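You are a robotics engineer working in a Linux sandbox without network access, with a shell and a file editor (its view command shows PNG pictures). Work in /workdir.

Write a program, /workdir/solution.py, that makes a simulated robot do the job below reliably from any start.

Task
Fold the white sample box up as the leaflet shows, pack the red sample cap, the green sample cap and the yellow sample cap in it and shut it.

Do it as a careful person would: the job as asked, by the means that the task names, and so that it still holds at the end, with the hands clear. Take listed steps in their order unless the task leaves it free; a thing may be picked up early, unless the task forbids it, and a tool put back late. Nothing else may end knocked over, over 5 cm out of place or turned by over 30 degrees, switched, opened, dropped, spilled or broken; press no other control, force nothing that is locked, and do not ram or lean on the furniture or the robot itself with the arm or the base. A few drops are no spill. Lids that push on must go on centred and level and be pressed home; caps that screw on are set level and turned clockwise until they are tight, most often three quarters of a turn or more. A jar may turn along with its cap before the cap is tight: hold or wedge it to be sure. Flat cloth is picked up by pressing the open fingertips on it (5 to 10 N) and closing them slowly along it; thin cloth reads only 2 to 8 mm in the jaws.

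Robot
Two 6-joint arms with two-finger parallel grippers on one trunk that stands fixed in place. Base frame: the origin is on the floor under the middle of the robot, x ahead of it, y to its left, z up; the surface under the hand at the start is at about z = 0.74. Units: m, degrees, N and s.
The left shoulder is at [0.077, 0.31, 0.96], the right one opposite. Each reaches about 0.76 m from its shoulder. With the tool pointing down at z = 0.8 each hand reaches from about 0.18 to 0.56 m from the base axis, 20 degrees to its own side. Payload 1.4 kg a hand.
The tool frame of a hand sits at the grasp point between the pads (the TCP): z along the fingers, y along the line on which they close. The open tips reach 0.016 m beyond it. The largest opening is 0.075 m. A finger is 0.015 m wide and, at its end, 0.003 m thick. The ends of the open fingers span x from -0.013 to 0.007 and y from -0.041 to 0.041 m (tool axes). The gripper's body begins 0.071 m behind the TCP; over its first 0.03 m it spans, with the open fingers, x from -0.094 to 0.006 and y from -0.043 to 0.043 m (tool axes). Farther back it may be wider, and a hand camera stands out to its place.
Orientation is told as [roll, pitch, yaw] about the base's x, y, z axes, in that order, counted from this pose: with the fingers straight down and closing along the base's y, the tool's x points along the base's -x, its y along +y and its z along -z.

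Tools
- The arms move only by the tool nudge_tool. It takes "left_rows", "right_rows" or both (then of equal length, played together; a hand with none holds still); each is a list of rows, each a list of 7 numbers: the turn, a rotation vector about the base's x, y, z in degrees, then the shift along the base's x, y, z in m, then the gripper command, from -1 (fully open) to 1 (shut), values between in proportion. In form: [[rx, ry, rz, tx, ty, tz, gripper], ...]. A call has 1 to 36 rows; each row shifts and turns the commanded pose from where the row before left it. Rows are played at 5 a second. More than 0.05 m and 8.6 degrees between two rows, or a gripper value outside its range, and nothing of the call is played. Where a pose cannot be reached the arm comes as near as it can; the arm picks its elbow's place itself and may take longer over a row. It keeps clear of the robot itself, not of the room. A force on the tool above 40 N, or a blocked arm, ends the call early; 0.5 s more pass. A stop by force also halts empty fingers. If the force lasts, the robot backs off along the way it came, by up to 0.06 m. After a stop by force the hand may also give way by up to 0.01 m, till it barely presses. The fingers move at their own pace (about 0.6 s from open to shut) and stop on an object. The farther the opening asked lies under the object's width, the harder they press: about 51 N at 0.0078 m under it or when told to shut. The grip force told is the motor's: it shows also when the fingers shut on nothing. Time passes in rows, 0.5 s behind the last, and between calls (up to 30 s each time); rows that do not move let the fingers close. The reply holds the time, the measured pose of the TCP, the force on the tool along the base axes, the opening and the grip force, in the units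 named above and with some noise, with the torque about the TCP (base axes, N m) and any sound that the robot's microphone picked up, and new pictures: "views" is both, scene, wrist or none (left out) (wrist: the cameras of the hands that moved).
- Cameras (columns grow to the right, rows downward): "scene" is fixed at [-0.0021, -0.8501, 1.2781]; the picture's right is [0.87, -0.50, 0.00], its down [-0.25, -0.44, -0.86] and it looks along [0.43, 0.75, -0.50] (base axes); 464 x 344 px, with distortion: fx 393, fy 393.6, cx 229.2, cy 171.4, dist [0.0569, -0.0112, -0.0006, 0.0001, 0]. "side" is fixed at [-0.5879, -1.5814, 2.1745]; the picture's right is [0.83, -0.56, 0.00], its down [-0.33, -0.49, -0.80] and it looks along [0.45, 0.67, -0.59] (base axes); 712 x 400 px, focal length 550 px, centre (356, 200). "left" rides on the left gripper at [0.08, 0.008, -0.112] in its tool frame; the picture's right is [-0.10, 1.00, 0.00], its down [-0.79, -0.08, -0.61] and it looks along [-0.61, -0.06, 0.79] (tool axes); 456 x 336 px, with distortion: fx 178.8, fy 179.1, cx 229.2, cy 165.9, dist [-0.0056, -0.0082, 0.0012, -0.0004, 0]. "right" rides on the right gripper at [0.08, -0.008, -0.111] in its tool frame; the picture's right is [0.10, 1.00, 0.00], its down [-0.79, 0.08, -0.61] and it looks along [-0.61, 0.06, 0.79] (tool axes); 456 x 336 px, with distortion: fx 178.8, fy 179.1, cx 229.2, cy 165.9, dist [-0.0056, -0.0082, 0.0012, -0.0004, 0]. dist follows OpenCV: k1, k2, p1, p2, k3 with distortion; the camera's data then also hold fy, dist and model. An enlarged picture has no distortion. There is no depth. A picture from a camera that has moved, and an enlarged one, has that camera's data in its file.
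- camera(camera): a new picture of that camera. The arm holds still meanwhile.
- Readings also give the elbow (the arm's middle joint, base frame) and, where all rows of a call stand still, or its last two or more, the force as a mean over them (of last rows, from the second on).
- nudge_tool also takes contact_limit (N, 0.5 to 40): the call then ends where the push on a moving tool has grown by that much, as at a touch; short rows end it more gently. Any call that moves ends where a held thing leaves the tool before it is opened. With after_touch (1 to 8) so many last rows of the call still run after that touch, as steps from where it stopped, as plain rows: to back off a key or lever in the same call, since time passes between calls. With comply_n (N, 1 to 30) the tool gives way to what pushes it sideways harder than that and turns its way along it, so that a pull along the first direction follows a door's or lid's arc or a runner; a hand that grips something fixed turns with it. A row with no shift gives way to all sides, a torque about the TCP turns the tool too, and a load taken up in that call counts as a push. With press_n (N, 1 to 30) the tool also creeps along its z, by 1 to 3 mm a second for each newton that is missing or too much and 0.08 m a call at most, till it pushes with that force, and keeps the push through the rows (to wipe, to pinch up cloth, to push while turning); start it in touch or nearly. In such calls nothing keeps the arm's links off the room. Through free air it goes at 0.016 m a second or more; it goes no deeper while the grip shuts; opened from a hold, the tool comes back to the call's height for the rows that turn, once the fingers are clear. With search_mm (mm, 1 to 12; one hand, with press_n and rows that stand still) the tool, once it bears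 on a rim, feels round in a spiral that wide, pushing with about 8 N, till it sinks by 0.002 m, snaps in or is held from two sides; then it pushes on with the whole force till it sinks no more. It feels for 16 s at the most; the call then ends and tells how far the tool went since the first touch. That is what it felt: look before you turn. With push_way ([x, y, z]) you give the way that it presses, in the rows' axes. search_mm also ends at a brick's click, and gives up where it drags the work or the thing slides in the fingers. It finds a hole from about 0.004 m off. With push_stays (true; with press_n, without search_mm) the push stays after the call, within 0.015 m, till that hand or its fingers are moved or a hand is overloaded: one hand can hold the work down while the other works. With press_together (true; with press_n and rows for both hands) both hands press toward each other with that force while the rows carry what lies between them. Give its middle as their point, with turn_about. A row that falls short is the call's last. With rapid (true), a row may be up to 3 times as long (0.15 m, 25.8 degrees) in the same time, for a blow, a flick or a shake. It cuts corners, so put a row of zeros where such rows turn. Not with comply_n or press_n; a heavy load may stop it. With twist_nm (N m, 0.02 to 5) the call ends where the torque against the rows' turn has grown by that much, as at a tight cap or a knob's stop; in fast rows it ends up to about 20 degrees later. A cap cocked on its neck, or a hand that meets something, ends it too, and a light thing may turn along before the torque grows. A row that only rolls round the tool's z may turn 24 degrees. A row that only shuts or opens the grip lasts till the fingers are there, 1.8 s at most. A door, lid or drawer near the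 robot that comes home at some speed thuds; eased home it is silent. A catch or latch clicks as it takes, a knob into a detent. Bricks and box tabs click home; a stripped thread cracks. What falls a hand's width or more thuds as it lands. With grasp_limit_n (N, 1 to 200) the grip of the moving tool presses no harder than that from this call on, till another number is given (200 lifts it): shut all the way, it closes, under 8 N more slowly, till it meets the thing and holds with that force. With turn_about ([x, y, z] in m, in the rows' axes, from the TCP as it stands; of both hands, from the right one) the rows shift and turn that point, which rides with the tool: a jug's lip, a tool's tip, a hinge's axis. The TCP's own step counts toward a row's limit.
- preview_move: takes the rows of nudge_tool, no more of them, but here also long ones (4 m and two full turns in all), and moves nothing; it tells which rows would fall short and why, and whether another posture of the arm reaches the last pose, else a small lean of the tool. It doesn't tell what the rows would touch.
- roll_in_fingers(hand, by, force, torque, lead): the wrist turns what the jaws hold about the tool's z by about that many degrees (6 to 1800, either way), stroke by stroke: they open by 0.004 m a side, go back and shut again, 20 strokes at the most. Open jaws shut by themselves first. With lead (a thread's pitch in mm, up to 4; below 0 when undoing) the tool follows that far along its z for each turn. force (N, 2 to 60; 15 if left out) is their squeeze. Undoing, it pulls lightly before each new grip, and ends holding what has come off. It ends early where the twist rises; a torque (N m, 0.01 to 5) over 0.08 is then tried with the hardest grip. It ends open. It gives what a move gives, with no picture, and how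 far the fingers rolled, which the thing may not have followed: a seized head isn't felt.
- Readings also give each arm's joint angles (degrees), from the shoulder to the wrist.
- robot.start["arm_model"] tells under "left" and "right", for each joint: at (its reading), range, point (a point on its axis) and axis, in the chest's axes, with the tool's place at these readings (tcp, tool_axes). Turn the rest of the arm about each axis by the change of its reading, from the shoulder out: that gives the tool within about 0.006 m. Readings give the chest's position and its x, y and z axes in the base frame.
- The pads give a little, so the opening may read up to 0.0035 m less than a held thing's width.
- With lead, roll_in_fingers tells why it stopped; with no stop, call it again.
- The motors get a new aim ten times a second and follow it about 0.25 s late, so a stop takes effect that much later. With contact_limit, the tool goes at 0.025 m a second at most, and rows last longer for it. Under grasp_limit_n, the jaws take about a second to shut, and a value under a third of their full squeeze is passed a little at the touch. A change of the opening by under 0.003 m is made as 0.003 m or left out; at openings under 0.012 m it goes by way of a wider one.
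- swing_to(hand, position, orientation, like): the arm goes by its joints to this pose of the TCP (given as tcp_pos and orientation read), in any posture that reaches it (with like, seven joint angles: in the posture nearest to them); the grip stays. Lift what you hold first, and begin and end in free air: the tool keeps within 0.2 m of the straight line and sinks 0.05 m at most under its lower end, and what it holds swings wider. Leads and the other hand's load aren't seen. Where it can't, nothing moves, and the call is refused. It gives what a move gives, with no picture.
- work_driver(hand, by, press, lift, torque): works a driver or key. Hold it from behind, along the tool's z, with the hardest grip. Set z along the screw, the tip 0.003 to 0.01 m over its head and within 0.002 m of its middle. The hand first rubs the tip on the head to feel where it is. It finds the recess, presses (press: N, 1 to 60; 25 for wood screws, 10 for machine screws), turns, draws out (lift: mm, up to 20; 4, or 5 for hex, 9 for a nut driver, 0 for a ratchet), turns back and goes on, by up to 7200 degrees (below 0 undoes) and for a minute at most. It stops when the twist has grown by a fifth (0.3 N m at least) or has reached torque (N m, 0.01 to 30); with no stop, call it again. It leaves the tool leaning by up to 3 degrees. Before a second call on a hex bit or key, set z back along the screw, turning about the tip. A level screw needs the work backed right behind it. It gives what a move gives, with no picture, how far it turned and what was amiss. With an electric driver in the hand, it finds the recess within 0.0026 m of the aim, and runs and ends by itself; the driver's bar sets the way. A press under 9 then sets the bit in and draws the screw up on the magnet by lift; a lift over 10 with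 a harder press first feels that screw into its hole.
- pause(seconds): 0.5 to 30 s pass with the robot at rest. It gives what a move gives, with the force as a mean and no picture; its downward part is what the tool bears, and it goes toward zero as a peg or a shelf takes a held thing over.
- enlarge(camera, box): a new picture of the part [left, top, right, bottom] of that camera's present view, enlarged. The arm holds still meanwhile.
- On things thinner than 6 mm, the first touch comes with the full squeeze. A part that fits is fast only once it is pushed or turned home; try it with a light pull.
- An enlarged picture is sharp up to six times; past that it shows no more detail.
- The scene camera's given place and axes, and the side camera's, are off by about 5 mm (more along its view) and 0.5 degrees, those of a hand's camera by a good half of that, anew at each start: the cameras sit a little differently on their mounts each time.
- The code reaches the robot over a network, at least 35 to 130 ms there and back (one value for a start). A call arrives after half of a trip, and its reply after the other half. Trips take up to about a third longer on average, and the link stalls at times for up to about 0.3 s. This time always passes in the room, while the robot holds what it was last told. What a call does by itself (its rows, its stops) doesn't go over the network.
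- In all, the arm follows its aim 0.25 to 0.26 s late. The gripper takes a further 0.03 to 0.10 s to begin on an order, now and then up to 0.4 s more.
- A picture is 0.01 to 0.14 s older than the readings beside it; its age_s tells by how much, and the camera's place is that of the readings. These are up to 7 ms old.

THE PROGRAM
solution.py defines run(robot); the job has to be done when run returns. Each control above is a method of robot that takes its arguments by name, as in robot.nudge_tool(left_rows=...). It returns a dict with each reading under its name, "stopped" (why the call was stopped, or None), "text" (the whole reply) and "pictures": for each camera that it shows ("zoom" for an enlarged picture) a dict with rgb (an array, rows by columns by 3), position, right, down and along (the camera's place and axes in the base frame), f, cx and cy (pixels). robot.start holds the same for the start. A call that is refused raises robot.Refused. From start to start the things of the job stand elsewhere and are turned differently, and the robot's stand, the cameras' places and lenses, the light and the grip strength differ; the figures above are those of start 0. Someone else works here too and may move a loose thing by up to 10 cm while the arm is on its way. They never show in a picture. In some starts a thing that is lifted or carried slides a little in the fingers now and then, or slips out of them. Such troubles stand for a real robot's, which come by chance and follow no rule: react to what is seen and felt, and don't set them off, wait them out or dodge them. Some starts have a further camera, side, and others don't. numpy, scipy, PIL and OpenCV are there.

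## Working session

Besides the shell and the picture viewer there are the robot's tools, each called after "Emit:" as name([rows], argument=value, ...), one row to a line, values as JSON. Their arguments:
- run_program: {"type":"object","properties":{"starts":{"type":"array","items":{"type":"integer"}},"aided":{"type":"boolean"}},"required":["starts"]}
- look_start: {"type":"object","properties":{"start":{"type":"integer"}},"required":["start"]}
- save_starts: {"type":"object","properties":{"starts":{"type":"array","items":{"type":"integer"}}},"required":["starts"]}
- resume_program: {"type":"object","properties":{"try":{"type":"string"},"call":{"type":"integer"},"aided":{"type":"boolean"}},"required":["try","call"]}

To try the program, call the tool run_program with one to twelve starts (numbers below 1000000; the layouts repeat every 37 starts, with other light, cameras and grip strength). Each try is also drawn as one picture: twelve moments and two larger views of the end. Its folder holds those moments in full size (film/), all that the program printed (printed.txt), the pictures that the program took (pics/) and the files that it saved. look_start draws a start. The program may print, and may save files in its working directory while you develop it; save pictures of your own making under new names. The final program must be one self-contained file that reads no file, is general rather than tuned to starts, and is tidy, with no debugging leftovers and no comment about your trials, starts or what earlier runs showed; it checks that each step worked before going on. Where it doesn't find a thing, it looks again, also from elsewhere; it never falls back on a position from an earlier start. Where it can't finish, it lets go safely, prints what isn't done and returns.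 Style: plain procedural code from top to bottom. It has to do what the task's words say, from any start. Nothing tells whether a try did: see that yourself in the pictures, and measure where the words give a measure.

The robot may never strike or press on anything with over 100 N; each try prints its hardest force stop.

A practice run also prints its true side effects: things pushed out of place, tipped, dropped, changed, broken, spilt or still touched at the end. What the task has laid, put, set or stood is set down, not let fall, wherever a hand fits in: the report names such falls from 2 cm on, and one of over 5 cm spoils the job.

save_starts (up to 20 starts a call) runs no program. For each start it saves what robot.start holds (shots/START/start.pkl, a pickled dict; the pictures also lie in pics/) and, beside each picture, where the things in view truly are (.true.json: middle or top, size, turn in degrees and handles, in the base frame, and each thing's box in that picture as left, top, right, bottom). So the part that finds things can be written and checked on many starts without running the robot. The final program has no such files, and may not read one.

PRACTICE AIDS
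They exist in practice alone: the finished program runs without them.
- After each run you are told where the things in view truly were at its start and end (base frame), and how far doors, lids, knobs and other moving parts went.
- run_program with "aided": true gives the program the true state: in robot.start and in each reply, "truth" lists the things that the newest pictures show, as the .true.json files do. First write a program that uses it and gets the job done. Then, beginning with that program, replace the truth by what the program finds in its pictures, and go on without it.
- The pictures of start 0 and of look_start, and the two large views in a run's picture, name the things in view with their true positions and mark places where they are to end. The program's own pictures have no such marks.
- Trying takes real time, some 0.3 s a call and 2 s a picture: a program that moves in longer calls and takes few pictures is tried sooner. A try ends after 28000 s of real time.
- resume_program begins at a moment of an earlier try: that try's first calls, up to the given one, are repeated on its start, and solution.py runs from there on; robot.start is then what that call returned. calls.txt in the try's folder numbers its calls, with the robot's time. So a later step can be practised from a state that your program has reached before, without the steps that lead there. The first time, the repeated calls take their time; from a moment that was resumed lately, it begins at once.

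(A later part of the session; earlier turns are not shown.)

```bash
cd /workdir && cat src/d_table.py src/z_run.py
```

```text
# ---------------------------------------------------------------- the table, and moving things about on it

LEANS, FAR_LEANS = (-8, 0, 7, 13, 19, 25), (31, 37, 41, 44, 47, 50, 52, 54, 57, 60, 64, 68)


def overlook(h, y, far=False):
    a = from_table(vec(410, y, 190), pointing(180, (-22, 0))) if far else from_table(vec(270, y, 205), POINTING_DOWN)
    travel(h, a._replace(w=75))
    return take_view(h)


def find_box(views):
    """Fit the box where it was last known, or else wherever two views agree that it is."""
    may_have_moved(12, 4)
    before = S.estimate, S.cov, S.angle, S.doubt, S.unknown
    for first in [None] + views:
        S.estimate, S.cov, S.angle, S.doubt, S.unknown = [part.copy() for part in before]
        if (first is None or search(first)) and sum(absorb(view) for view in views if view is not first) > (first is None):
            return True
    S.estimate, S.cov, S.angle, S.doubt, S.unknown = before
    return False


def placed(polygons, B):
    return draw([apply(B, P) for P in polygons], GRID[0, 0], GRID.shape[:2]) > 0


def near(point, mm):
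    return norm(GRID - point[:2], axis=-1) < mm


def value_at(image, P):
    return sample(image, (P[..., :2] - GRID[0, 0])[..., ::-1] / CELL)


def distance_to(mask):
    return cv2.distanceTransform((mask == 0).astype(np.uint8), cv2.DIST_L2, 5) * CELL


def see_caps(views):
    """Take each cap's place from the view that shows it best; the colours that were seen."""
    seen = []
    for colour in COLOURS:
        middle, share = max((find_cap(view, colour) for view in views), key=lambda found: found[1])
        if share > 0.45:
            S.caps[colour] = middle
            seen.append(colour)
    return seen


def table_vote(view):
    """Where a view speaks for bare table, in shadow too, and where against it; the nearer a place, the more it counts."""
    brownish = view.warm > 0.45 * np.median(np.r_[view.warm[view.brown], 0.3])
    return from_above(view, brownish - 0.4) * norm(GRID - camera_pose(view)[:2, 3], axis=-1).clip(100) ** -4.


def survey():
    """Find the box, the caps, the table's edges and where it is bare."""
    views = [make_view(h, S.robot.start['pictures'][h]) for h in HANDS[::-1]]
    for far in (False, True):
        views += [overlook(h, y, far) for h, y in (('left', 330), ('right', -80), ('right', -330), ('left', 80))]
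        views += [] if far else [overlook('left', 120, True)]
        if not find_box(views):
            continue
        card = placed(card_corners(S.angle), box_frame())
        bare = grown(card, 10) | (sum(from_above(view, view.brown) for view in views) > 0.5)
        bare = cv2.morphologyEx(bare.astype(np.uint8), cv2.MORPH_OPEN, np.ones((3, 3), np.uint8))
        labels = cv2.connectedComponents(bare)[1]
        S.bare = labels == np.median(labels[card])
        front_face = np.median(GRID_X[S.bare.argmax(0)][S.bare.sum(0) > 30])
        S.edge = front_face + 10 + 0.12 * max(front_face - 190, 0)
        S.right_end = np.median(GRID_Y[S.bare.argmax(1)][S.bare.sum(1) > 100])
        if len(see_caps(views)) == len(COLOURS):
            break
    else:
        raise Failed('the box and the three caps were not all found')
    S.bare &= grown(card, 10) | (sum(map(table_vote, views)) > 0)
    for middle in S.caps.values():
        S.bare |= near(middle, 52) & (GRID[..., 0] > S.edge)
    things = ~S.bare & (np.abs(GRID[..., 0] - S.edge - 160) < 145) & (GRID[..., 1] > 100)
    things = cv2.morphologyEx(things.astype(np.uint8), cv2.MORPH_OPEN, np.ones((5, 5), np.uint8))
    choose_spots(GRID_Y[things.any(0).argmax()])


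def choose_spots(left_end):
    """Where the box is worked on. The near side lies either well on the table or well over its edge."""
    x = max(402, S.edge + 168) if S.edge < 260 else np.clip(385, S.edge + 78, S.edge + 104)
    y = np.clip(S.right_end + 375, -175, -125)
    S.tray_spot, S.front_spot, S.packing_spot = vec(x, y, 180), vec(x, -115, 180), vec(x, -15, 180)
    S.lid_spot, S.shutting_spot = vec(x, np.clip(left_end - 190, -15, 30), 180), vec(x, np.clip(left_end - 230, -65, 30), 180)


def is_at(spot, mm, degrees):
    return norm(S.estimate[:2] - spot[:2]) < mm and abs(wrap(S.estimate[2] - spot[2])) < degrees


def between(a, b, t):
    """A pose of the card on its way from a to b, turning about its middle."""
    middle = 80 * Y
    yaw = a[2] + t * wrap(b[2] - a[2])
    p = (1 - t) * apply(flat_frame(*a), middle) + t * apply(flat_frame(*b), middle) - rot(yaw * Z) @ middle
    return vec(*p[:2], yaw)


def stations(goal):
    """The poses by which the card gets to a goal; a wide turn is made over the table's front edge."""
    start = S.estimate[:3].copy()
    turn = wrap(goal[2] - start[2])
    if abs(turn) < 60:
        return [start, goal]
    pivot = vec(max(310, S.edge + 65), -170)
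    yaws = start[2] + np.linspace(0, turn, int(abs(turn) / 40) + 2)[:-1]
    return [start] + [vec(*(pivot - rot(yaw * Z) @ (80 * Y))[:2], yaw) for yaw in yaws] + [goal]


def needed_room():
    """Where no cap's middle may be: on the card's way to the spot for folding, and where the hands work there."""
    poses = stations(S.tray_spot)
    room = np.zeros(GRID.shape[:2], bool)
    for a, b in zip(poses, poses[1:]):
        for t in np.linspace(0, 1, 8):
            room |= placed(card_corners(S.angle), flat_frame(*between(a, b, t)))
    lanes = [np.array([(-x, y, 0), (x, y, 0), (x, 400, 0), (-x, 400, 0)]) for x, y in ((205, -200), (130, -262))]
    return grown(room, CAP_RADIUS + 15) | placed(lanes, flat_frame(*S.front_spot))


def from_shoulder(h, P):
    return norm(P[..., :2] - S.arm[h].points[0][:2], axis=-1)


def toward_shoulder(h, P, turn=0, lean=0):
    """An orientation in the base frame with the camera toward the shoulder, turned from there, leaning its way."""
    d = S.arm[h].points[0][:2] - P[:2]
    return rot((np.degrees(np.arctan2(d[1], d[0])) + turn) * Z) @ pointing(0, (lean, 0))


def drag_points(a, b):
    """A point of the card for each hand that lies flat on the table and within reach at both poses; or None."""
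    F = panel_frames(S.angle)
    P = np.array([(x, y, 3) for x in np.arange(-120, 121, 20) for y in np.arange(-180, 341, 20)], float)
    flat = [(P[:, :2] @ p.normals.T < p.offsets - 8).all(1) for n, p in CARD.items() if F[n][2, 2] > 0.998]
    P = P[np.any(flat, 0)]
    if len(flat) < len(CARD):
        P = P[(np.abs(P[:, 0]) < 25) & (np.abs(np.abs(P[:, 1]) - 91) > 45)]
    ends = np.array([apply(flat_frame(*pose), P) for pose in (a, b)])
    off = ((ends[..., 0] < S.edge + 25) | (ends[..., 1] < S.right_end + 25)).any(0)
    cost = {}
    for h in HANDS:
        far = from_shoulder(h, ends)
        cost[h] = (np.maximum(far - 470, 0) + 2 * np.maximum(260 - far, 0)).max(0) + 1000 * (off | (far > 640).any(0))
    apart = norm(P[:, None] - P, axis=-1)
    beside = (ends[:, :, None, 1] - ends[:, None, :, 1]).min(0)
    total = (cost['left'][:, None] + cost['right'] + 0.3 * np.maximum(330 - apart, 0)
             + 3 * np.maximum(180 - apart, 0) + 3 * np.maximum(130 - beside, 0))
    i, j = np.unravel_index(total.argmin(), total.shape)
    return {'left': P[i], 'right': P[j]} if total[i, j] < 500 else None


def drag(goal, force):
    """Slide the card over the table under a fingertip of each hand, as far toward a goal as they can take it at once."""
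    poses = {}
    for _ in range(5):
        points = drag_points(S.estimate[:3], goal)
        if points:
            break
        goal = between(S.estimate[:3], goal, 0.6)
    else:
        raise Failed('the hands cannot reach the card to move it')
    for h in HANDS:
        release(h)
    for h, P in points.items():
        ends = np.array([apply(flat_frame(*pose), P) for pose in (S.estimate[:3], goal)])
        lean = np.interp(from_shoulder(h, ends).max(), [440, 640], [0, 32])
        poses[h] = toward_shoulder(h, ends.mean(0), 0, lean)
    for h in HANDS[::-1]:
        hold(h, points[h], box_frame()[:3, :3].T @ poses[h], force)
    start, goals = S.estimate[:3].copy(), {h: [] for h in HANDS}
    ways = {h: apply(flat_frame(*goal), P) - apply(flat_frame(*start), P) for h, P in points.items()}
    for t in np.linspace(0, 1, int(max(map(norm, ways.values())) / 10) + 2):
        S.estimate[:3] = between(start, goal, t)
        B = box_frame()[:3, :3].T
        for h in HANDS:
            S.holding[h] = Aim(points[h], B @ poses[h], F=force * (0.35 * B @ unit(ways[h]) - Z))
            goals[h].append(command(h, S.holding[h]))
    may_have_moved(8, 2)
    play(goals, wait=1)
    for h in HANDS:
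        learn(h, S.holding[h], 0.8)
    play({h: [command(h, S.holding[h])] for h in HANDS}, step=6, wait=1)
    for h in HANDS:
        forget(h)
    aims, S.holding = S.holding, dict.fromkeys(HANDS)
    for part in (lambda a: a._replace(F=-force * Z), lambda a: shifted(a, 0), lambda a: shifted(a, 90 * Z)):
        play({h: [command(h, part(a))] for h, a in aims.items()})
    look('right')


def carry(goal):
    """Slide the folded tray by its front wall."""
    park('right')
    for lean in range(10, 31, 4):
        a = Aim(vec(0, -88.3, 30), pointing(0, (lean, -3)), 36)
        if in_reach('left', shifted(a, 60 * Z)) and in_reach('left', a):
            break
    travel('left', shifted(a, 60 * Z))
    look('left')
    settle('left', shifted(a, 40 * Z))
    move('left', a, wait=1)
    a = a._replace(w=0)
    move('left', a, wait=5, grasp_limit_n=20)
    if not 4 < opening('left') < 16:
        raise Mishap('the front wall is not in the jaws')
    start, goals = S.estimate[:3].copy(), []
    for t in np.linspace(0, 1, 8)[1:]:
        S.estimate[:3] = start + t * vec(*(goal - start)[:2], wrap(goal[2] - start[2]))
        goals.append(command('left', a._replace(F=-Z)))
    may_have_moved(5, 3)
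    play({'left': goals}, step=15, wait=1)
    settle('left', a)
    a = a._replace(w=36)
    move('left', a, wait=3, grasp_limit_n=200)
    move('left', shifted(a, 70 * Z))
    look('left')


def obstacles(but):
    """Distances to all that stands on the table but one cap, and to what is taller than a cap."""
    tall = cv2.morphologyEx((~S.bare & (GRID[..., 0] > S.edge + 10)).astype(np.uint8), cv2.MORPH_OPEN, np.ones((3, 3), np.uint8))
    tall = (tall > 0) | placed([P for P in card_corners(S.angle) if P[:, 2].max() > 25], box_frame())
    caps = [near(middle, CAP_RADIUS) for colour, middle in S.caps.items() if colour != but]
    return distance_to(np.any(caps + [tall], 0)), distance_to(tall)


def cap_grip(colour, middle, floor, lean):
    """The aim round a cap at that place with the most room for the hand, and that room.

    The camera under the hand allows no more than MOST_LEAN; for what is asked beyond, the cap is taken short of its middle.
    """
    low, tall = obstacles(colour)
    best, most = None, -np.inf
    short, lean = max(lean - MOST_LEAN, 0), min(lean, MOST_LEAN)
    for turn in sorted(range(-110, 111, 10), key=abs):
        R = toward_shoulder('left', middle, turn, lean)
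        a = from_table(vec(*middle, floor + 7 + (lean / 16) ** 2) + short * unit(R[:, 0] * [1, 1, 0]), R)
        P = apply(wanted_pose(a), np.vstack([finger_points(72), CAMERA_BODY])) - S.estimate[3] * Z
        room = min(value_at(low, P[P[:, 2] < 32]).min(), value_at(tall, P[P[:, 2] < 64]).min(), trunk_gap(a) - 22, 22)
        room -= 2 * max(5 - room, 0) + abs(turn) / 15
        if room > most and all(in_reach('left', shifted(a, z * Z), 33 if lean < 44 else 28) for z in (0, 75)):
            best, most = a, room
    return best, most


def best_lean(colour, goal, floor, leans):
    """A cap is taken and set down with the same lean, so that it stays level. None if no lean reaches both places."""
    rooms = [sum(cap_grip(colour, *place, lean)[1] for place in ((S.caps[colour], 0), (goal, floor)))
             - abs(lean - 8) / 5 - 2 * max(lean - 44, 0) for lean in leans]
    return leans[np.argmax(rooms)] if np.isfinite(max(rooms)) else None


def topple(colour, middle, axis):
    """Lay a cap that stands on its rim flat, by drawing its top along its axis to the side with more room."""
    room = np.minimum(obstacles(colour)[0], GRID[..., 0] - S.edge)
    way = max((axis, -axis), key=lambda way: value_at(room, middle + 42 * way))
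    a = from_table(vec(*middle[:2], middle[2] - S.estimate[3] + CAP_RADIUS), read_pose('left')[:3, :3])
    travel('left', shifted(a, 25 * Z))
    settle('left', shifted(a, 12 * Z))
    a = shifted(a, -4 * Z)
    move('left', a, step=4, wait=1)
    a = shifted(a, 45 * way @ box_frame()[:3, :3])
    move('left', a, step=5, wait=1)
    move('left', shifted(a, 40 * Z))
    S.caps[colour] = (middle + 42 * way)[:2]


def see_cap(colour, a):
    """Where a cap lies now, seen with the left hand from this aim or else from above the table."""
    travel('left', a)
    view = take_view('left')
    if colour in see_caps([view]):
        standing = cap_on_rim(view, colour)
        if not standing:
            return S.caps[colour]
        topple(colour, *standing)
    for y, far in ((S.caps[colour][1], False), (300, False), (60, True), (260, True), (-60, False)):
        if colour in see_caps([overlook('left', np.clip(y, -60, 380), far)]):
            return S.caps[colour]
    raise Mishap('the %s cap is nowhere to be seen' % colour)


def take_cap(colour, place, leans):
    """Bring the hand over a cap until the cap is seen where the hand is, and grip it. Gives the hand's lean."""
    park('right')
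    for _ in range(5):
        planned, lean = S.caps[colour], best_lean(colour, *place(), leans)
        if lean is None:
            return None
        a = cap_grip(colour, planned, 0, lean)[0]._replace(w=75)
        seen = see_cap(colour, shifted(a, 70 * Z))
        if norm(seen - planned) < 12:
            a = shifted(a, box_frame()[:3, :3].T @ vec(*(seen - planned)))
            settle('left', shifted(a, 32 * Z))
            see_caps([take_view('left')])
            if norm(S.caps[colour] - seen) < 7:
                break
    else:
        raise Mishap('the %s cap is not where it was seen' % colour)
    move('left', a, step=10, wait=1)
    move('left', a._replace(w=0), wait=6, grasp_limit_n=12)
    if not holds_cap():
        raise Mishap('the %s cap is not in the jaws' % colour)
    return lean


def holds_cap():
    return 46 < opening('left') < 63 and S.sent['left'][1] == 0


def bring_cap(colour, goal, floor, lean, height):
    """Carry the cap in the left hand at that height to above a place; gives the aim for setting it down."""
    a = cap_grip(colour, goal, floor, lean)[0]
    if a is None:
        raise Mishap('the place for the %s cap is out of reach' % colour)
    travel('left', shifted(a, height * Z), clear=height)
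    return a


def move_cap(colour, place, leans, into_box=False):
    """Move a cap to the place that `place()` gives. After a mishap on the way it is put back. False if out of reach."""
    lean = take_cap(colour, place, leans)
    if lean is None:
        return False
    here, origin = Aim(where('left'), hand_in_box('left')[:3, :3]), S.caps[colour]
    S.not_set_down.add(colour)
    goal, floor = place()
    height = 40 if value_at(obstacles(colour)[1], np.linspace(origin, goal, 30)).min() > CAP_RADIUS + 12 else 72
    try:
        move('left', shifted(here, height * Z), step=15)
        a = bring_cap(colour, goal, floor, lean, height)
        if into_box:
            look('left')
            before, goal = goal, place()[0]
            if norm(goal - before) > 20:
                raise Mishap('the box has been moved')
            a = bring_cap(colour, goal, floor, lean, height)
    except Mishap:
        S.caps[colour] = origin
        if holds_cap():
            set_down(bring_cap(colour, origin, 0, lean, height), height)
        raise
    S.caps[colour] = goal
    set_down(a, height)
    S.not_set_down.discard(colour)
    return True


def set_down(a, height):
    settle('left', shifted(a, max(32, height - 25) * Z))
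    settle('left', shifted(a, 8 * Z), times=1, step=10)
    move('left', a._replace(F=-Z), step=4, wait=1)
    a = a._replace(w=70)
    move('left', a, wait=3, grasp_limit_n=200)
    move('left', shifted(a, 75 * Z), step=15)
    glance('left')


def caps_in_the_way():
    room = needed_room()
    return [colour for colour, middle in S.caps.items() if value_at(room, middle) > 0.5]


def put_aside(colour):
    def place():
        gap = np.minimum(obstacles(colour)[0], GRID[..., 0] - S.edge) - CAP_RADIUS
        far = from_shoulder('left', GRID)
        cost = (0.1 * norm(GRID - S.caps[colour], axis=-1) - np.minimum(gap, 35) + 10 * np.maximum(12 - gap, 0)
                + 0.5 * np.maximum(far - 480, 0) + np.maximum(270 - far, 0) + 1000 * (grown(needed_room(), 12) | ~S.bare))
        if cost.min() > 200:
            raise Failed('there is no room to put the %s cap aside' % colour)
        return GRID[np.unravel_index(cost.argmin(), cost.shape)], 0

    if not move_cap(colour, place, LEANS + FAR_LEANS):
        raise Mishap('the %s cap is out of reach' % colour)


# ---------------------------------------------------------------- the job

def begin(robot):
    S.__dict__.clear()
    S.robot, S.reading, S.clicked = robot, robot.start, False
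    S.arm = {h: arm_model(robot.start, h) for h in HANDS}
    S.sent = {h: (read_pose(h), 75) for h in HANDS}
    S.bias = {h: np.zeros(6) for h in HANDS}
    S.holding, S.held_at, S.lost = dict.fromkeys(HANDS), None, dict.fromkeys(HANDS, False)
    S.cast, S.mount, S.mounts_seen = {}, {}, {h: [] for h in HANDS}
    S.estimate = np.r_[400, 0, 180, TABLE_Z, np.zeros(48)].astype(float)
    S.cov = np.diag(np.r_[0, 0, 0, 6, ARM_SPREAD, ARM_SPREAD] ** 2)
    S.angle, S.doubt, S.unknown = dict.fromkeys(HINGES, 0.), dict.fromkeys(HINGES, 0.), {}
    S.edge, S.caps, S.not_set_down = 0, {}, set()


def recover():
    """Free both hands and see afresh where the box and the caps are."""
    back_off()
    y = S.estimate[1]
    views = [overlook('left', 330), overlook('right', np.clip(y - 60, -330, -80)), overlook('right', -380),
             overlook('left', np.clip(y + 150, 0, 200))]
    if not find_box(views):
        raise Mishap('the box is not seen')
    see_caps(views)


def achieve(what, done, action, *arguments, tries=5, enough=lambda: False):
    """Do a step, with more effort each time, until its result is seen. After the last try, `enough` will do."""
    upset = False
    for effort in range(tries + 1):
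        try:
            if upset:
                recover()
            upset = False
            if done():
                return
            if effort < tries:
                action(*arguments, min(effort, 2))
        except (Mishap, np.linalg.LinAlgError) as trouble:
            print('Trouble before %s: %s' % (what, trouble))
            upset = True
    if upset or not enough():
        raise Failed('could not see to it that ' + what)


def fold(what, name, least, action, *arguments):
    achieve(what, folded(name, least), action, *arguments, enough=folded(name, least - 6))


def do_job():
    survey()
    achieve('the caps are out of the way', lambda: not caps_in_the_way(), lambda _: put_aside(caps_in_the_way()[0]), tries=8)
    achieve('the card lies where it is folded', lambda: is_at(S.tray_spot, 12, 4), lambda _: go_to(S.tray_spot, 12, 4))
    for s in (1, -1):
        fold('a side is up', ('side', s), 87.5, fold_side, s)
    for s in (-1, 1):
        fold('a back ear is in', ('ear', s, 1), 78, fold_ear, s, 1)
    achieve('the inner wall is off the table', folded('inner', 9), crease_inner)
    for s in (-1, 1):
        fold('a front ear is in', ('ear', s, -1), 84, fold_ear, s, -1)
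    for s in (1, -1):
        achieve('a side is upright', lambda: abs(S.angle['side', s] - 89.7) < 1.3, stand_side, s, tries=3,
                enough=folded(('side', s), 80))
    achieve('the front wall is up', folded('front', 30), raise_front)
    achieve('the tabs are locked', front_locked, lock_front)
    expect_locked(0)
    achieve('the tray stands by the caps', lambda: is_at(S.packing_spot, 25, 10), lambda _: go_to(S.packing_spot, 25, 10))
    # The second round sees to a cap that a later one has pushed out of its place.
    for colour in 2 * COLOURS:
        achieve('the %s cap is packed' % colour, lambda: is_packed(colour), pack, colour, tries=8)
    # Here it sees to a fold that the later views show to have sprung back too far.
    for _ in range(2):
        for s in (1, -1):
            fold('a wing is up', ('wing', s), 90, fold_wing, s)
        fold('the flap is up', 'flap', 48, fold_flap)
    achieve('the lid is shut', is_shut, shut_lid, tries=4)


def run(robot):
    begin(robot)
    try:
        do_job()
        print('The box is folded, packed and shut.')
    except (Failed, Mishap) as trouble:
        print('The job is not finished:', trouble)
    finally:
        back_off()
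```

```bash
cd /workdir && cat src/e_fold.py
```

```text
# ---------------------------------------------------------------- folding the tray

def outward(name):
    return vec(*-CARD[name].normals[0])


def known(*names):
    return not any(n in S.unknown for n in names)


def folded(name, least):
    return lambda: known(name) and S.angle[name] >= least


def pinch(name, C, L, R0, level, squeeze, top):
    """Pin the card behind a flat panel's hinge with one fingertip, pinch the panel's edge and tilt it up."""
    h, d, w = 'right', outward(name), 75

    def aim(x, z, tilt, w, force=0, jaws=None, share=0.):
        R = rot(tilt * np.cross(d, Z)) @ R0
        tip = fingertip(R, -d, w)
        at = tip * [1, 1 - 2 * share, 1]
        return Aim(C + x * d + z * Z + R @ (at - tip), R, w if jaws is None else jaws, -force * Z, at)

    x = L + 6 - w
    travel(h, aim(x, 70, level, w))
    look(h)
    settle(h, aim(x, 13, level, w), step=25)
    move(h, aim(x, 3, level, w, 2, share=0.5), step=3, wait=1)
    move(h, aim(x, 3, level, w, 21, share=0.3), wait=1)
    expect(name, 10, anywhere=(0, 40))
    move(h, aim(x, 3, level, w, 21, 0, 0.3), wait=7, grasp_limit_n=14)
    w = opening(h)
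    x = (where(h, fingertip(R0, -d, w)) - C) @ d
    forget(h)
    move(h, aim(x, 3, level, w, 25, 0, 0.1), step=30)
    tilts = [aim(x, 3, tilt, w, np.interp(tilt, [14, top], [26, 21]), 0) for tilt in np.linspace(0, top, 6)]
    move(h, *tilts, step=45, turn=8.4, wait=1, grasp_limit_n=squeeze)
    move(h, aim(x, 3, top, 75, 6), step=40, wait=1)
    move(h, aim(x - 4, 12, top, 75), aim(x - 4, 30, 10, 75), aim(x + 50, 85, 0, 75), grasp_limit_n=200)
    may_have_moved(8, 3)
    inspect(h)
    return w


def crease(name, C, L, R, top):
    """Pinch a panel until its edge stays off the table. Where the pinning fingertip slid, it gets more of the load."""
    level = -2.6
    for squeeze in (20, 23, 17, 21, 14):
        if S.angle[name] >= 9 or overhangs(name, C, L):
            return
        park('left')
        level += 1.3 if pinch(name, C, L, R, level, squeeze, top) < L + 12 else -0.7
    if S.angle[name] < 9:
        raise Mishap('a panel does not come up')


def overhangs(name, C, L):
    return apply(box_frame(), C + L * outward(name))[0] < S.edge


def can_be_lifted(name, C, L):
    """A panel's edge has to stand well out over the table's, or lie well on the table and clear of the robot."""
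    x = apply(box_frame(), C + L * outward(name))[0]
    return x < S.edge - 12 or x > max(S.edge + 16, 252) or S.angle[name] > 25


def push_over(h, name, C, L, R, w, end, push, presses=(), dwell=0):
    """Lift a panel by its edge with one finger's pad, fold it over to `end` and press the fold down.

    Once the panel is well up, the push slants toward the fingertip that holds the card, lest the card turn about it.
    """
    d, r = outward(name), L - 10
    at, along = fingertip(R, d, w), np.cross(Z, d)
    slant = np.clip((S.holding[other(h)].P - C) @ along / 200, -0.3, 0.3) * along

    def aim(x, z, F=vec()):
        return Aim(C + x * d + z * Z, R, w, F, at)

    def by_edge(angle, under, off=0., F=vec()):
        c, s = cos_sin(angle)
        return aim(L * c + 3 * s - 0.75 + off + under * R[:, 2] @ d, L * s - under, F)

    def arc(angle):
        c, s = cos_sin(angle)
        if angle > 90:
            F = np.interp(angle, [60, 160], [32, 39]) * push / r * (c * Z + s * (slant - d))
            return aim(r * c + 3 * s, 3 + r * s - 3 * c, F)
        F = np.interp(angle, [start, start + 12, 40, 60, 85], [-1, 1, 1.5, 1.5, 0]) * Z
        F += np.interp(angle, [60, 75], [1, 0.8]) * push * (np.clip((angle - 55) / 20, 0, 1) * slant - d)
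        return by_edge(angle, np.interp(angle, [55, 75, 90], [12, 14, 9]), 0, F)

    c, s = cos_sin(S.angle[name])
    travel(h, aim(L * c + 12, max(80, L * s + 25)))
    look(h)
    start, (c, s) = min(S.angle[name], 27), cos_sin(S.angle[name])
    move(h, aim(L * c + 10, L * s + 12))
    settle(h, aim(L * c + 7, max(6, L * s - 10)), step=12)
    expect(name, 0.57 * end, anywhere=(0, 130))
    if L * s < 42:
        angle = np.degrees(np.arctan2(s, c))
        under = 12 if overhangs(name, C, L) else min(12, L * s + 2)
        move(h, by_edge(angle, under, 6, -Z), step=4, wait=1)
        move(h, by_edge(angle, under, 0, -push * d - Z), step=12, wait=1)
        move(h, *map(arc, np.linspace(angle, 62, 11)[1:]), wait=1)
    for angle in np.linspace(76, end, int((end - 76) / 14) + 1):
        if cos_sin(angle)[0] < c:
            trace(h, [arc(angle)], gain=0.5, most=30, times=3 if angle > 100 else 1)
    forget(h)
    for force in presses:
        z = max((where(h, at) - C)[2] - 5, 6)
        move(h, aim(2 - r, z, -force * (Z + 0.15 * d)), step=15, wait=1)
    if dwell:
        call('pause', seconds=dwell)
    back = [aim(r * c + 3, r * s + 6) for c, s in zip(*cos_sin(np.linspace(160 if presses else end, 90, 5)))]
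    move(h, *back, aim(15, r + 5), aim(20, 90))


def side_hand(s, y_left, y_right):
    """The hand that folds a panel on that side of the card, and its orientation; the other one holds the card down."""
    if s > 0:
        if not S.holding['right']:
            park('left')
        hold('right', vec(0, y_right, 3), pointing(0, (0, 25)), 25)
        return 'left', pointing(270, (0, -20), (13, 0))
    release('right')
    hold('left', vec(32, y_left, 3), pointing(0, (12, -29)), 20)
    return 'right', pointing(90, (0, 20), (-8, 0))


def fold_side(s, effort):
    name, C, L = ('side', s), vec(86.4 * s, 50), 51.6
    go_to(S.tray_spot, 25, 8, lambda: can_be_lifted(name, C, L))
    crease(name, C, L, pointing(90, (0, 10)), 27)
    h, R = side_hand(s, -52, 52)
    for t in (1, -1):
        expect(('ear', s, t), S.angle['ear', s, t], 1)
    push_over(h, name, C * [1, -s, 1], L, R, 75, 135, 5.5, (11, 19, 27 + effort), 2 + 4 * effort)
    expect(name, 90, anywhere=(0, 130))
    for t in (1, -1):
        expect(('ear', s, t), -39, anywhere=(-70, 30))
    inspect(h)


def finger_points(w):
    return np.vstack([A[:4] * t + A[4:] * (1 - t) for A in hand_parts(w)[:4] for t in np.linspace(0, 1, 8)])


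def ear_hand(s, t):
    """The hand that works at a corner of the tray and its orientation there; the other one holds the floor down."""
    go_to(S.tray_spot if t > 0 else S.front_spot, 28, 10)
    if t > 0:
        release('right')
        hold('left', vec(35, -52, 3), pointing(0, (12, -28)))
        return 'right', pointing(295, (0, 20))
    if not S.holding['right']:
        park('left')
    hold('right', vec(0, 30, 3), pointing(0, (0, 20)))
    return 'left', pointing(45, (0, -20)) if s > 0 else pointing(55, (18, -25))


def fold_ear(s, t, effort):
    """Sweep an ear round with the shut fingers, till it lies nearly against its side."""
    name, (h, upright) = ('ear', s, t), ear_hand(s, t)

    def aim(angle, more=0., force=0.):
        fingers = (finger_points(0) - TIP) @ R.T
        side = 90 - 13 * np.clip(angle / 90 - 1, 0, 1) ** 1.5
        F = panel_frames({**S.angle, ('side', s): side, name: angle})[name]
        off = (fingers[fingers[:, 2] < 22] @ F[:3, 2]).max() + more
        return Aim(apply(F, (117 * s, np.interp(angle, [-40, 30], [124, 134]) * t, -off)), R, 0, force * F[:3, 2])

    R = upright
    for _ in range(2):
        a = aim(S.angle[name], 12)
        R = eased(h, a._replace(R=upright), [a.P + 45 * Z], 21)
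    travel(h, shifted(aim(S.angle[name], 12), 45 * Z))
    expect(name, S.angle[name], 6)
    look(h)
    start = S.angle[name]
    settle(h, shifted(aim(start, 12), 33 * Z), times=1)
    move(h, aim(start, 12))
    expect(name, 90, anywhere=(-60, 130))
    expect(('side', s), 80, 8)
    angles = [*np.linspace(178, start + 10, int((178 - start) / 25) + 1)[::-1], 178]
    trace(h, [aim(a, 0, np.interp(a, [-40, 178], [0.3, 1.8 + 0.4 * effort])) for a in angles], most=30)
    if effort:
        call('pause', seconds=3 * effort)
    forget(h)
    move(h, *map(aim, np.linspace(158, 80, 4)), shifted(aim(75), 55 * Z))
    inspect(h)


def stand_side(s, effort):
    """Nudge a side upright, push by push. Leaning in it would stop the wall top, and leaning out its ear would."""
    name, (h, R) = ('side', s), ear_hand(s, -1)
    inward = 1 if S.angle[name] < 90 else -1
    fingers = (finger_points(0) - TIP) @ R.T

    def aim(angle, rise=0.):
        F = panel_frames({**S.angle, name: angle})[name]
        off = (inward * fingers[fingers[:, 2] < 16] @ F[:3, 2]).max()
        return Aim(apply(F, (124 * s, -60 if s > 0 else -70, 1.5 - inward * (1.5 + off))) + rise * Z, R)

    clear, goal = S.angle[name] - 13 * inward, 89.7 - 5 * inward
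    travel(h, aim(clear, 50))
    look(h)
    settle(h, aim(clear, 25), times=1)
    poses = [command(h, a) for a in (aim(clear, 50), aim(clear), aim(goal))]
    for _ in range(5):
        play({h: poses[1:2]}, wait=1)
        play({h: poses[2:]}, step=2.5, wait=2)
        play({h: poses[1::-1]})
        expect(name, inward * max(inward * goal, inward * S.angle[name]), 4)
        look(h)
        missing = 89.7 - S.angle[name]
        if inward * missing < 1:
            break
        poses[2] = frame(p=-0.8 * s * np.clip(missing, -6, 6) * box_frame()[:3, 0]) @ poses[2][0], 0
        goal = S.angle[name] + np.clip(missing, -6, 6)


def crease_inner(effort):
    go_to(S.tray_spot, 30, 10)
    crease('inner', vec(45, -149.6), 50.4, pointing(0), 33)
    move('right', Aim(vec(0, -100, 120), pointing(0, (0, 20))), step=30)


def raise_front(effort):
    """Lift the front wall by the edge of the inner wall, so that it stays half up.

    The walls curl as they rise, so the fingertip closes in on the hinge on its way round, lest it pass over the edge.
    """
    h, R = ear_hand(1, -1)[0], pointing(0, (10, 0), (0, -26))
    at = fingertip(R, -Y, 60)

    def aim(out, z, F=vec()):
        return Aim(vec(0, -91.6 - out, z), R, 60, F, at)

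    def arc(angle):
        c, s = cos_sin(angle)
        r = norm(tip) - np.interp(angle - start, [0, 38, 94], [0, 9, 13])
        F = 2.4 * min(1, (angle - start) / 15) * vec(0, s, c) + np.interp(angle, [10, 40], [3 + effort, 0]) * vec(0, c, -s)
        return aim(r * c, r * s, F)

    travel(h, aim(114, 70))
    look(h)
    _, y, z = apply(panel_frames(S.angle)['inner'], -197 * Y)
    out, under = -91.6 - y, np.clip(z - 3, 0, 25)
    tip = vec(out - under / 2, max(z - under, 3))
    start = np.degrees(np.arctan2(tip[1], tip[0]))
    move(h, aim(out + 12, z + 12))
    settle(h, aim(out + 9, tip[1] + 1), step=15)
    move(h, arc(start), step=12, wait=1)
    expect('front', 42, anywhere=(0, 80))
    expect('top', 2, 5)
    expect('inner', 15, 6)
    for angles in np.split(np.linspace(start, 95, 13)[1:], 3):
        move(h, *map(arc, angles), wait=1)
        learn(h, arc(angles[-1]), most=30)
    forget(h)
    move(h, aim(70, 70), aim(90, 75), aim(100, 115))
    inspect(h)


def at_wall(y, z, lean, w, forward=0., up=0.):
    R = pointing(0, (15, 0), (0, -lean))
    return Aim(vec(0, y, z), R, w, vec(0, forward, up), fingertip(R, Y, w))


def roll_front(h):
    """Push the front wall upright with one finger and roll the inner wall over it with the other."""
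    def arc(angle):
        (c, s), force = cos_sin(angle), np.interp(angle, [40, 60, 92], [0, 2.5, 4])
        return at_wall(-91.6 - 38 * c - 3 * s, 2 + 38 * s - 3 * c, np.interp(angle, [30, 90], [45, 60]), 0, force * s, force * c)

    travel(h, at_wall(-165, 110, 18, 0))
    look(h)
    move(h, at_wall(-195, 90, 45, 0), at_wall(-180, 40, 45, 0))
    settle(h, at_wall(-140, 18, 45, 0), times=1)
    expect('front', 52, anywhere=(20, 100))
    expect('top', 50, 15)
    expect('inner', 55, 20)
    over = [(-95, 52, 62, 19, 3.2, 1.5), (-86, 68, 62, 34, 2.6, 1.5), (-76, 82, 62, 50, 2.2, 1), (-68, 87, 60, 56, 2.2, -1),
            (-60, 81, 53, 58, 2.5, -2.5), (-55, 72, 45, 57, 2.7, -3.2), (-52, 62, 36, 54, 2.8, -3.7),
            (-51, 53, 27, 50, 3, -3.8), (-52, 44, 18, 46, 3.5, -3.5)]
    trace(h, [*map(arc, (45, 60, 75, 88)), *(at_wall(*p) for p in over)], most=50)
    move(h, at_wall(-55, 34, 10, 43, 2, -3.5), step=10)
    for force in (3, 5, 7, 9, 12):
        move(h, at_wall(-57, 20, 3, 40, 0, -force), step=10, wait=1)
        if where(h)[2] < 20:
            break
    forget(h)


def work_tabs(h, z, squeeze, leans):
    """Grip both walls down to that height and tilt the grip, which shears the inner one down till its tabs click home."""
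    move(h, at_wall(-86, z, leans[0], 0), steady=False, step=4, wait=5, grasp_limit_n=squeeze)
    for lean in leans[1:]:
        if not S.clicked:
            move(h, at_wall(-86, z, lean, 0, 0, -2), steady=False, turn=4, wait=1)
    move(h, at_wall(-86, z, 4, 0, 0, -2), steady=False, turn=3, wait=1)
    move(h, at_wall(-78, 20, 10, 20), steady=False, turn=5, wait=2)


def lock_front(effort):
    h = ear_hand(1, -1)[0]
    if folded('front', 80)():
        expect('top', 72, 8)
        expect('inner', 105, 8)
        travel(h, at_wall(-70, 100, 0, 36))
        look(h)
        settle(h, at_wall(-70, 66, 0, 36), times=1)
        move(h, at_wall(-70, 20, 0, 36), step=10, wait=1)
        forget(h)
    else:
        roll_front(h)
    for z, squeeze, *leans in ((15, 35, 0, -8, 10, -12, 10, -13), (22, 35, 10, -13), (20, 40, 10, -13, 12, -13), (22, 20, 10, -13),
                               (32, 25, 10, -13), (22, 35, 10, -13)):
        work_tabs(h, z, squeeze, leans)
        if S.clicked:
            expect_locked(2)
            break
    move(h, at_wall(-72, 24, 0, 32), steady=False, wait=1, grasp_limit_n=200)
    move(h, at_wall(-72, 100, 0, 32))
    inspect(h)


def expect_locked(doubt):
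    for name, angle in (('front', 89.5), ('top', 82), ('inner', 97), (('side', 1), 90.5), (('side', -1), 90.5),
                        (('ear', 1, -1), 90), (('ear', -1, -1), 90)):
        expect(name, angle, doubt)


def front_locked():
    return S.clicked and folded('front', 80)()


def go_to(spot, mm, degrees, suits=lambda: True):
    """See to it that the box is at a spot, with no cap where the hands work."""
    if not front_locked():
        for colour in caps_in_the_way():
            put_aside(colour)
    for force in (7, 9, 12, 14, 0):
        if is_at(spot, mm, degrees) and suits():
            return
        if force and front_locked():
            carry(spot)
        elif force:
            for goal in stations(spot)[1:]:
                drag(goal, force)
    raise Mishap('the box did not get to its place')
```

```bash
cd /workdir && python3 dev/build.py final && cp solution.py /tmp/solution_156.py && cp -r src /tmp/src_156 && wc solution.py && grep -nE "open\(|pickle|truth|savez|imwrite|FROM_RUN|VERBOSE" solution.py; python3 -m pyflakes solution.py 2>&1 | head; cat src/f_lid.py
```

```text
 2040 12456 87419 solution.py
python3.13: No module named pyflakes


# ---------------------------------------------------------------- packing, and the lid

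PLACES = (vec(0, 42), vec(-36, -20), vec(36, -20))


def in_box(colour):
    return apply(inv(box_frame()), vec(*S.caps[colour]))[:2]


def clears_lid(colour):
    """Whether a cap is in the box, and off the places where the wings and the flap come down."""
    x, y = in_box(colour)
    return abs(x) < 46 and -42 < y < 60


def is_packed(colour):
    """A cap that has slipped into the box is taken up again and set down in its place."""
    return clears_lid(colour) and colour not in S.not_set_down


def pack(colour, effort):
    """Fill the free places from the far end, so that no cap is carried over another."""
    def merit(P):
        gaps = norm(P[:2] - [in_box(c) for c in COLOURS if c != colour], axis=1)
        return min(62, *gaps), P[1], max(gaps)

    go_to(S.packing_spot, 35, 15)
    place = max(PLACES, key=merit)
    if not move_cap(colour, lambda: (apply(box_frame(), place)[:2], 3), LEANS, into_box=True):
        put_aside(colour)


def fold_wing(s, effort):
    name, C, L = ('wing', s), vec(82 * s, 276), 43.5
    go_to(S.lid_spot, 25, 8, lambda: can_be_lifted(name, C, L))
    crease(name, C, L, pointing(90, (0, 10)), 25)
    h, R = side_hand(s, 174, 288)
    push_over(h, name, vec(82, 208) if s > 0 else C, L, R, 75, 160, 4.5 + 0.5 * effort, (7 + 2 * effort,), 1 + 3 * effort)
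    inspect(h)


def fold_flap(effort):
    C, L = vec(0, 316), 43
    go_to(S.lid_spot, 30, 10)
    crease('flap', C, L, pointing(0), 25)
    travel('right', Aim(vec(0, 340, 110), pointing(0, (0, 8)), 35))
    hold('left', vec(5, 188, 3), pointing(0, (12, -34)), 16)
    push_over('right', 'flap', C, L, pointing(0, (0, 8)), 35, 125 + 10 * effort, 4.8)
    inspect('right')


def across(angle):
    return vec(0, *cos_sin(angle))


def on_lid(angle, along, off=0.):
    """A point along the lid, and off its inner face, when back wall and lid together have turned by that angle."""
    return vec(0, 91.6, 1.5) + 51 * across(min(90, 0.84 * angle)) + along * across(angle) + off * across(angle + 90)


def lid_angle():
    return S.angle['back'] + S.angle['lid']


def steady_tray():
    """Rest the left hand's fingers on the front wall, out of the lid's way."""
    a = Aim(vec(0, -85, 55), pointing(90, (0, -43)), at=vec(-18, 0, 3))
    travel('left', shifted(a, 50 * Z))
    look('left')
    settle('left', shifted(a, 10 * Z))
    move('left', a._replace(F=-2 * Z), step=4, wait=1)
    move('left', a._replace(F=vec(0, 1.5, -11)), step=15, wait=1)


def lift_lid(effort):
    """Raise the lid by its flap, so that it stays off the table."""
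    def aim(angle, w=0, force=0.):
        R = pointing(0, (min(25, 0.6 * angle), 0), (0, 90 - 0.8 * angle - S.angle['flap']))
        return Aim(on_lid(angle, 173.4) + 24 * across(angle + S.angle['flap']), R, w, force * across(angle + 90))

    start = lid_angle()
    travel('right', shifted(aim(start, 36), 55 * Z))
    look('right')
    settle('right', shifted(aim(start, 36), 35 * across(start + S.angle['flap'])), times=1)
    move('right', aim(start, 36), wait=1)
    move('right', aim(start), wait=5, grasp_limit_n=12)
    if not 0.3 < opening('right') < 9:
        raise Mishap('the flap is not in the jaws')
    expect('back', 10, anywhere=(0, 60))
    expect('lid', 3, anywhere=(-20, 40))
    move('right', *[aim(a, 0, 0.7) for a in np.linspace(start, 55, 9)[1:]], wait=15)
    move('right', *map(aim, (44, 33, 22)), wait=1)
    move('right', aim(22, 40), wait=2, grasp_limit_n=200)
    move('right', shifted(aim(22, 40), 45 * across(22 + S.angle['flap'])))
    inspect('right')


def swing_lid():
    """Push the lid over from behind; the hand opens as it goes, so that one finger stays behind the back wall.

    A lid that is creased already would set its wings on the ears, so then the back wall is pushed upright first.
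    """
    def aim(angle):
        R, w = pointing(0, (0, np.interp(angle, [50, 110], [45, 25]))), np.interp(angle, [55, 110], [0, 54])
        along = np.interp(angle, [50, 120], [150, 48])
        P = on_lid(angle, along, -4) if angle > 45 else on_lid(angle, 173.4) - 45 * across(45) - 5 * across(135)
        way = across(angle + 90 if angle < 120 else np.interp(angle, [120, 140], [235, 265]))
        return Aim(P, R, w, np.interp(angle, [0, 90, 180], [40, 120, 190]) / along * way, fingertip(R, -Y, w))

    def low(y, z, lean, w, forward=0., down=0.):
        R = pointing(0, (0, lean))
        return Aim(vec(0, y, z), R, w, vec(0, -forward, -down), fingertip(R, -Y, w))

    edge = Aim(vec(0, 316), pointing(0, (0, 45)))
    travel('right', shifted(edge, vec(0, 45, 72)))
    if S.angle['lid'] > 30:
        settle('right', low(185, 48, 48, 0))
        path = [low(*step) for step in ((131, 50, 48, 0), (111, 56, 46, 0, 1.5), (90, 61, 42, 0, 2.5, 0.5),
                                        (73, 72, 34, 30, 3, 1), (60, 77, 28, 54, 2.5, 2))] + [aim(154)]
    else:
        settle('right', shifted(edge, vec(0, 20, 6.5)))
        move('right', shifted(edge, vec(0, -20, 5.5)), step=10, wait=1)
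        path = [aim(angle) for angle in (25, 45, 65, 85, 103, 120, 133, 145, 154)]
    expect('back', 50, anywhere=(0, 100))
    expect('lid', 50, anywhere=(-10, 100))
    trace('right', path, gain=0.6, most=30, limit=20)
    forget('right')
    move('right', aim(154)._replace(P=where('right', aim(154).at), F=-4 * Z), wait=1)


def leave_tray():
    """Take the left hand off the front wall; the box may then slide with the right hand, which keeps the lid down."""
    forget('left')
    before = where('right')
    way = ((-66, 63), (-66, 70), (-140, 80))
    move('left', *[Aim(vec(0, y, z), pointing(90, (0, -43)), at=TIP + 6 * X) for y, z in way], wait=3)
    S.estimate[:2] += box_frame()[:2, :2] @ (where('right') - before)[:2]


def behind_box(force=0.):
    return Aim(vec(0, 95.5, 44), pointing(0, (0, 40)), F=-force * Y)


def tuck(start):
    """Lay a finger flat against the flap to bend it in, and lower the lid with the other; the right hand backs the box.

    Once the flap is behind the front wall the jaws open, which frees the finger from under the lid's edge.
    """
    def aim(angle, along, tilt, w=75, forward=0., down=0.):
        R = pointing(0, (8, 0), (0, min(180 - angle - tilt, 8)))
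        return Aim(on_lid(angle, along, -2), R, w, forward * across(angle + 180) - down * Z, fingertip(R, Y, w))

    bend = ((157, 128, 20, 75, 0.5, 1, 1.5), (157, 118, 22, 66, 3, 1, 3.5), (157, 106, 23, 63, 6, 1.5, 6),
            (163, 106, 23, 63, 6, 1.5, 6), (170, 106, 22, 63, 6, 2, 6), (170, 110, 20, 63, 1.5, 2, 2.5))
    lower = ((170.5, 114, 14.5, 75, 0, 2, 1.5), (172, 118, 7, 75, 0, 2, 1), (175, 120, -1, 75, 0, 2, 0.5),
             (179, 120, -8, 75, 0, 3, 0))
    travel('left', shifted(aim(128, 140, 20), vec(0, -170, 40)))
    move('left', shifted(aim(128, 140, 20), 35 * Z))
    settle('left', aim(128, 140, 20))
    move('left', aim(138, 138, 20), aim(148, 135, 20, down=0.5), aim(157, 132, 20, down=1), step=10, wait=1)
    forget('right')
    move('right', shifted(behind_box(), vec(0, 18, 46)), shifted(behind_box(), 15 * Y))
    settle('right', shifted(behind_box(), 9 * Y), times=1)
    for angle, *step, back in bend + lower if start < 169.5 else lower[1:]:
        a = aim(max(angle, min(start, 167)), *step)
        play({'left': [command('left', a)], 'right': [command('right', behind_box(back))]}, step=10, wait=1)
        S.bias['left'][2] -= 0.6 * np.clip(where('left', a.at)[2] - a.P[2] - 1, 0, 4)
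    move('right', shifted(behind_box(), vec(0, 35, 8)), shifted(behind_box(), vec(0, 70, 20)))
    call('pause', seconds=4)
    move('left', aim(177, 120, -8), aim(173, 120, -8), step=4, wait=1)
    move('left', aim(160, 130, 12), shifted(aim(160, 130, 12), vec(0, -110, 50)))
    may_have_moved(10, 2)


def see_lid():
    """A box that is shut, or nearly, shows no cap and has the outline of one. Any other lid has sprung open."""
    park('right')
    for a in (Aim(vec(75, -75, 160), pointing(-45, (17, -17))), Aim(vec(110, -190, 170), pointing(0))):
        travel('left', a)
        view = take_view('left')
        S.unknown.clear()
        for name, angle, doubt in (('back', 88, 2), ('lid', 90, 4), ('flap', 88, 0)):
            expect(name, angle, doubt)
        if not see_caps([view]) and absorb(view, 0.85):
            return
        expect('back', 48, anywhere=(0, 100))
        expect('lid', 40, anywhere=(-10, 100))
        expect('flap', 55, 10)
    a = Aim(vec(15, -90, 165), pointing(0), 75)
    travel('left', a._replace(R=eased('left', a)))
    look('left')


def is_shut():
    if not known('back', 'lid'):
        see_lid()
    return known('back', 'lid') and lid_angle() > 175.5


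def shut_lid(effort):
    """A lid that stays nearly shut, as with its flap on top of the front wall, only has to be tucked in again."""
    start = lid_angle() if known('back', 'lid') else 0
    if start > 158:
        travel('right', shifted(behind_box(), vec(0, 30, 60)))
        expect('lid', 90, anywhere=(-10, 100))
    else:
        go_to(S.shutting_spot, 20, 10)
        steady_tray()
        if lid_angle() < 8:
            lift_lid(effort)
        swing_lid()
        leave_tray()
    tuck(start)
```

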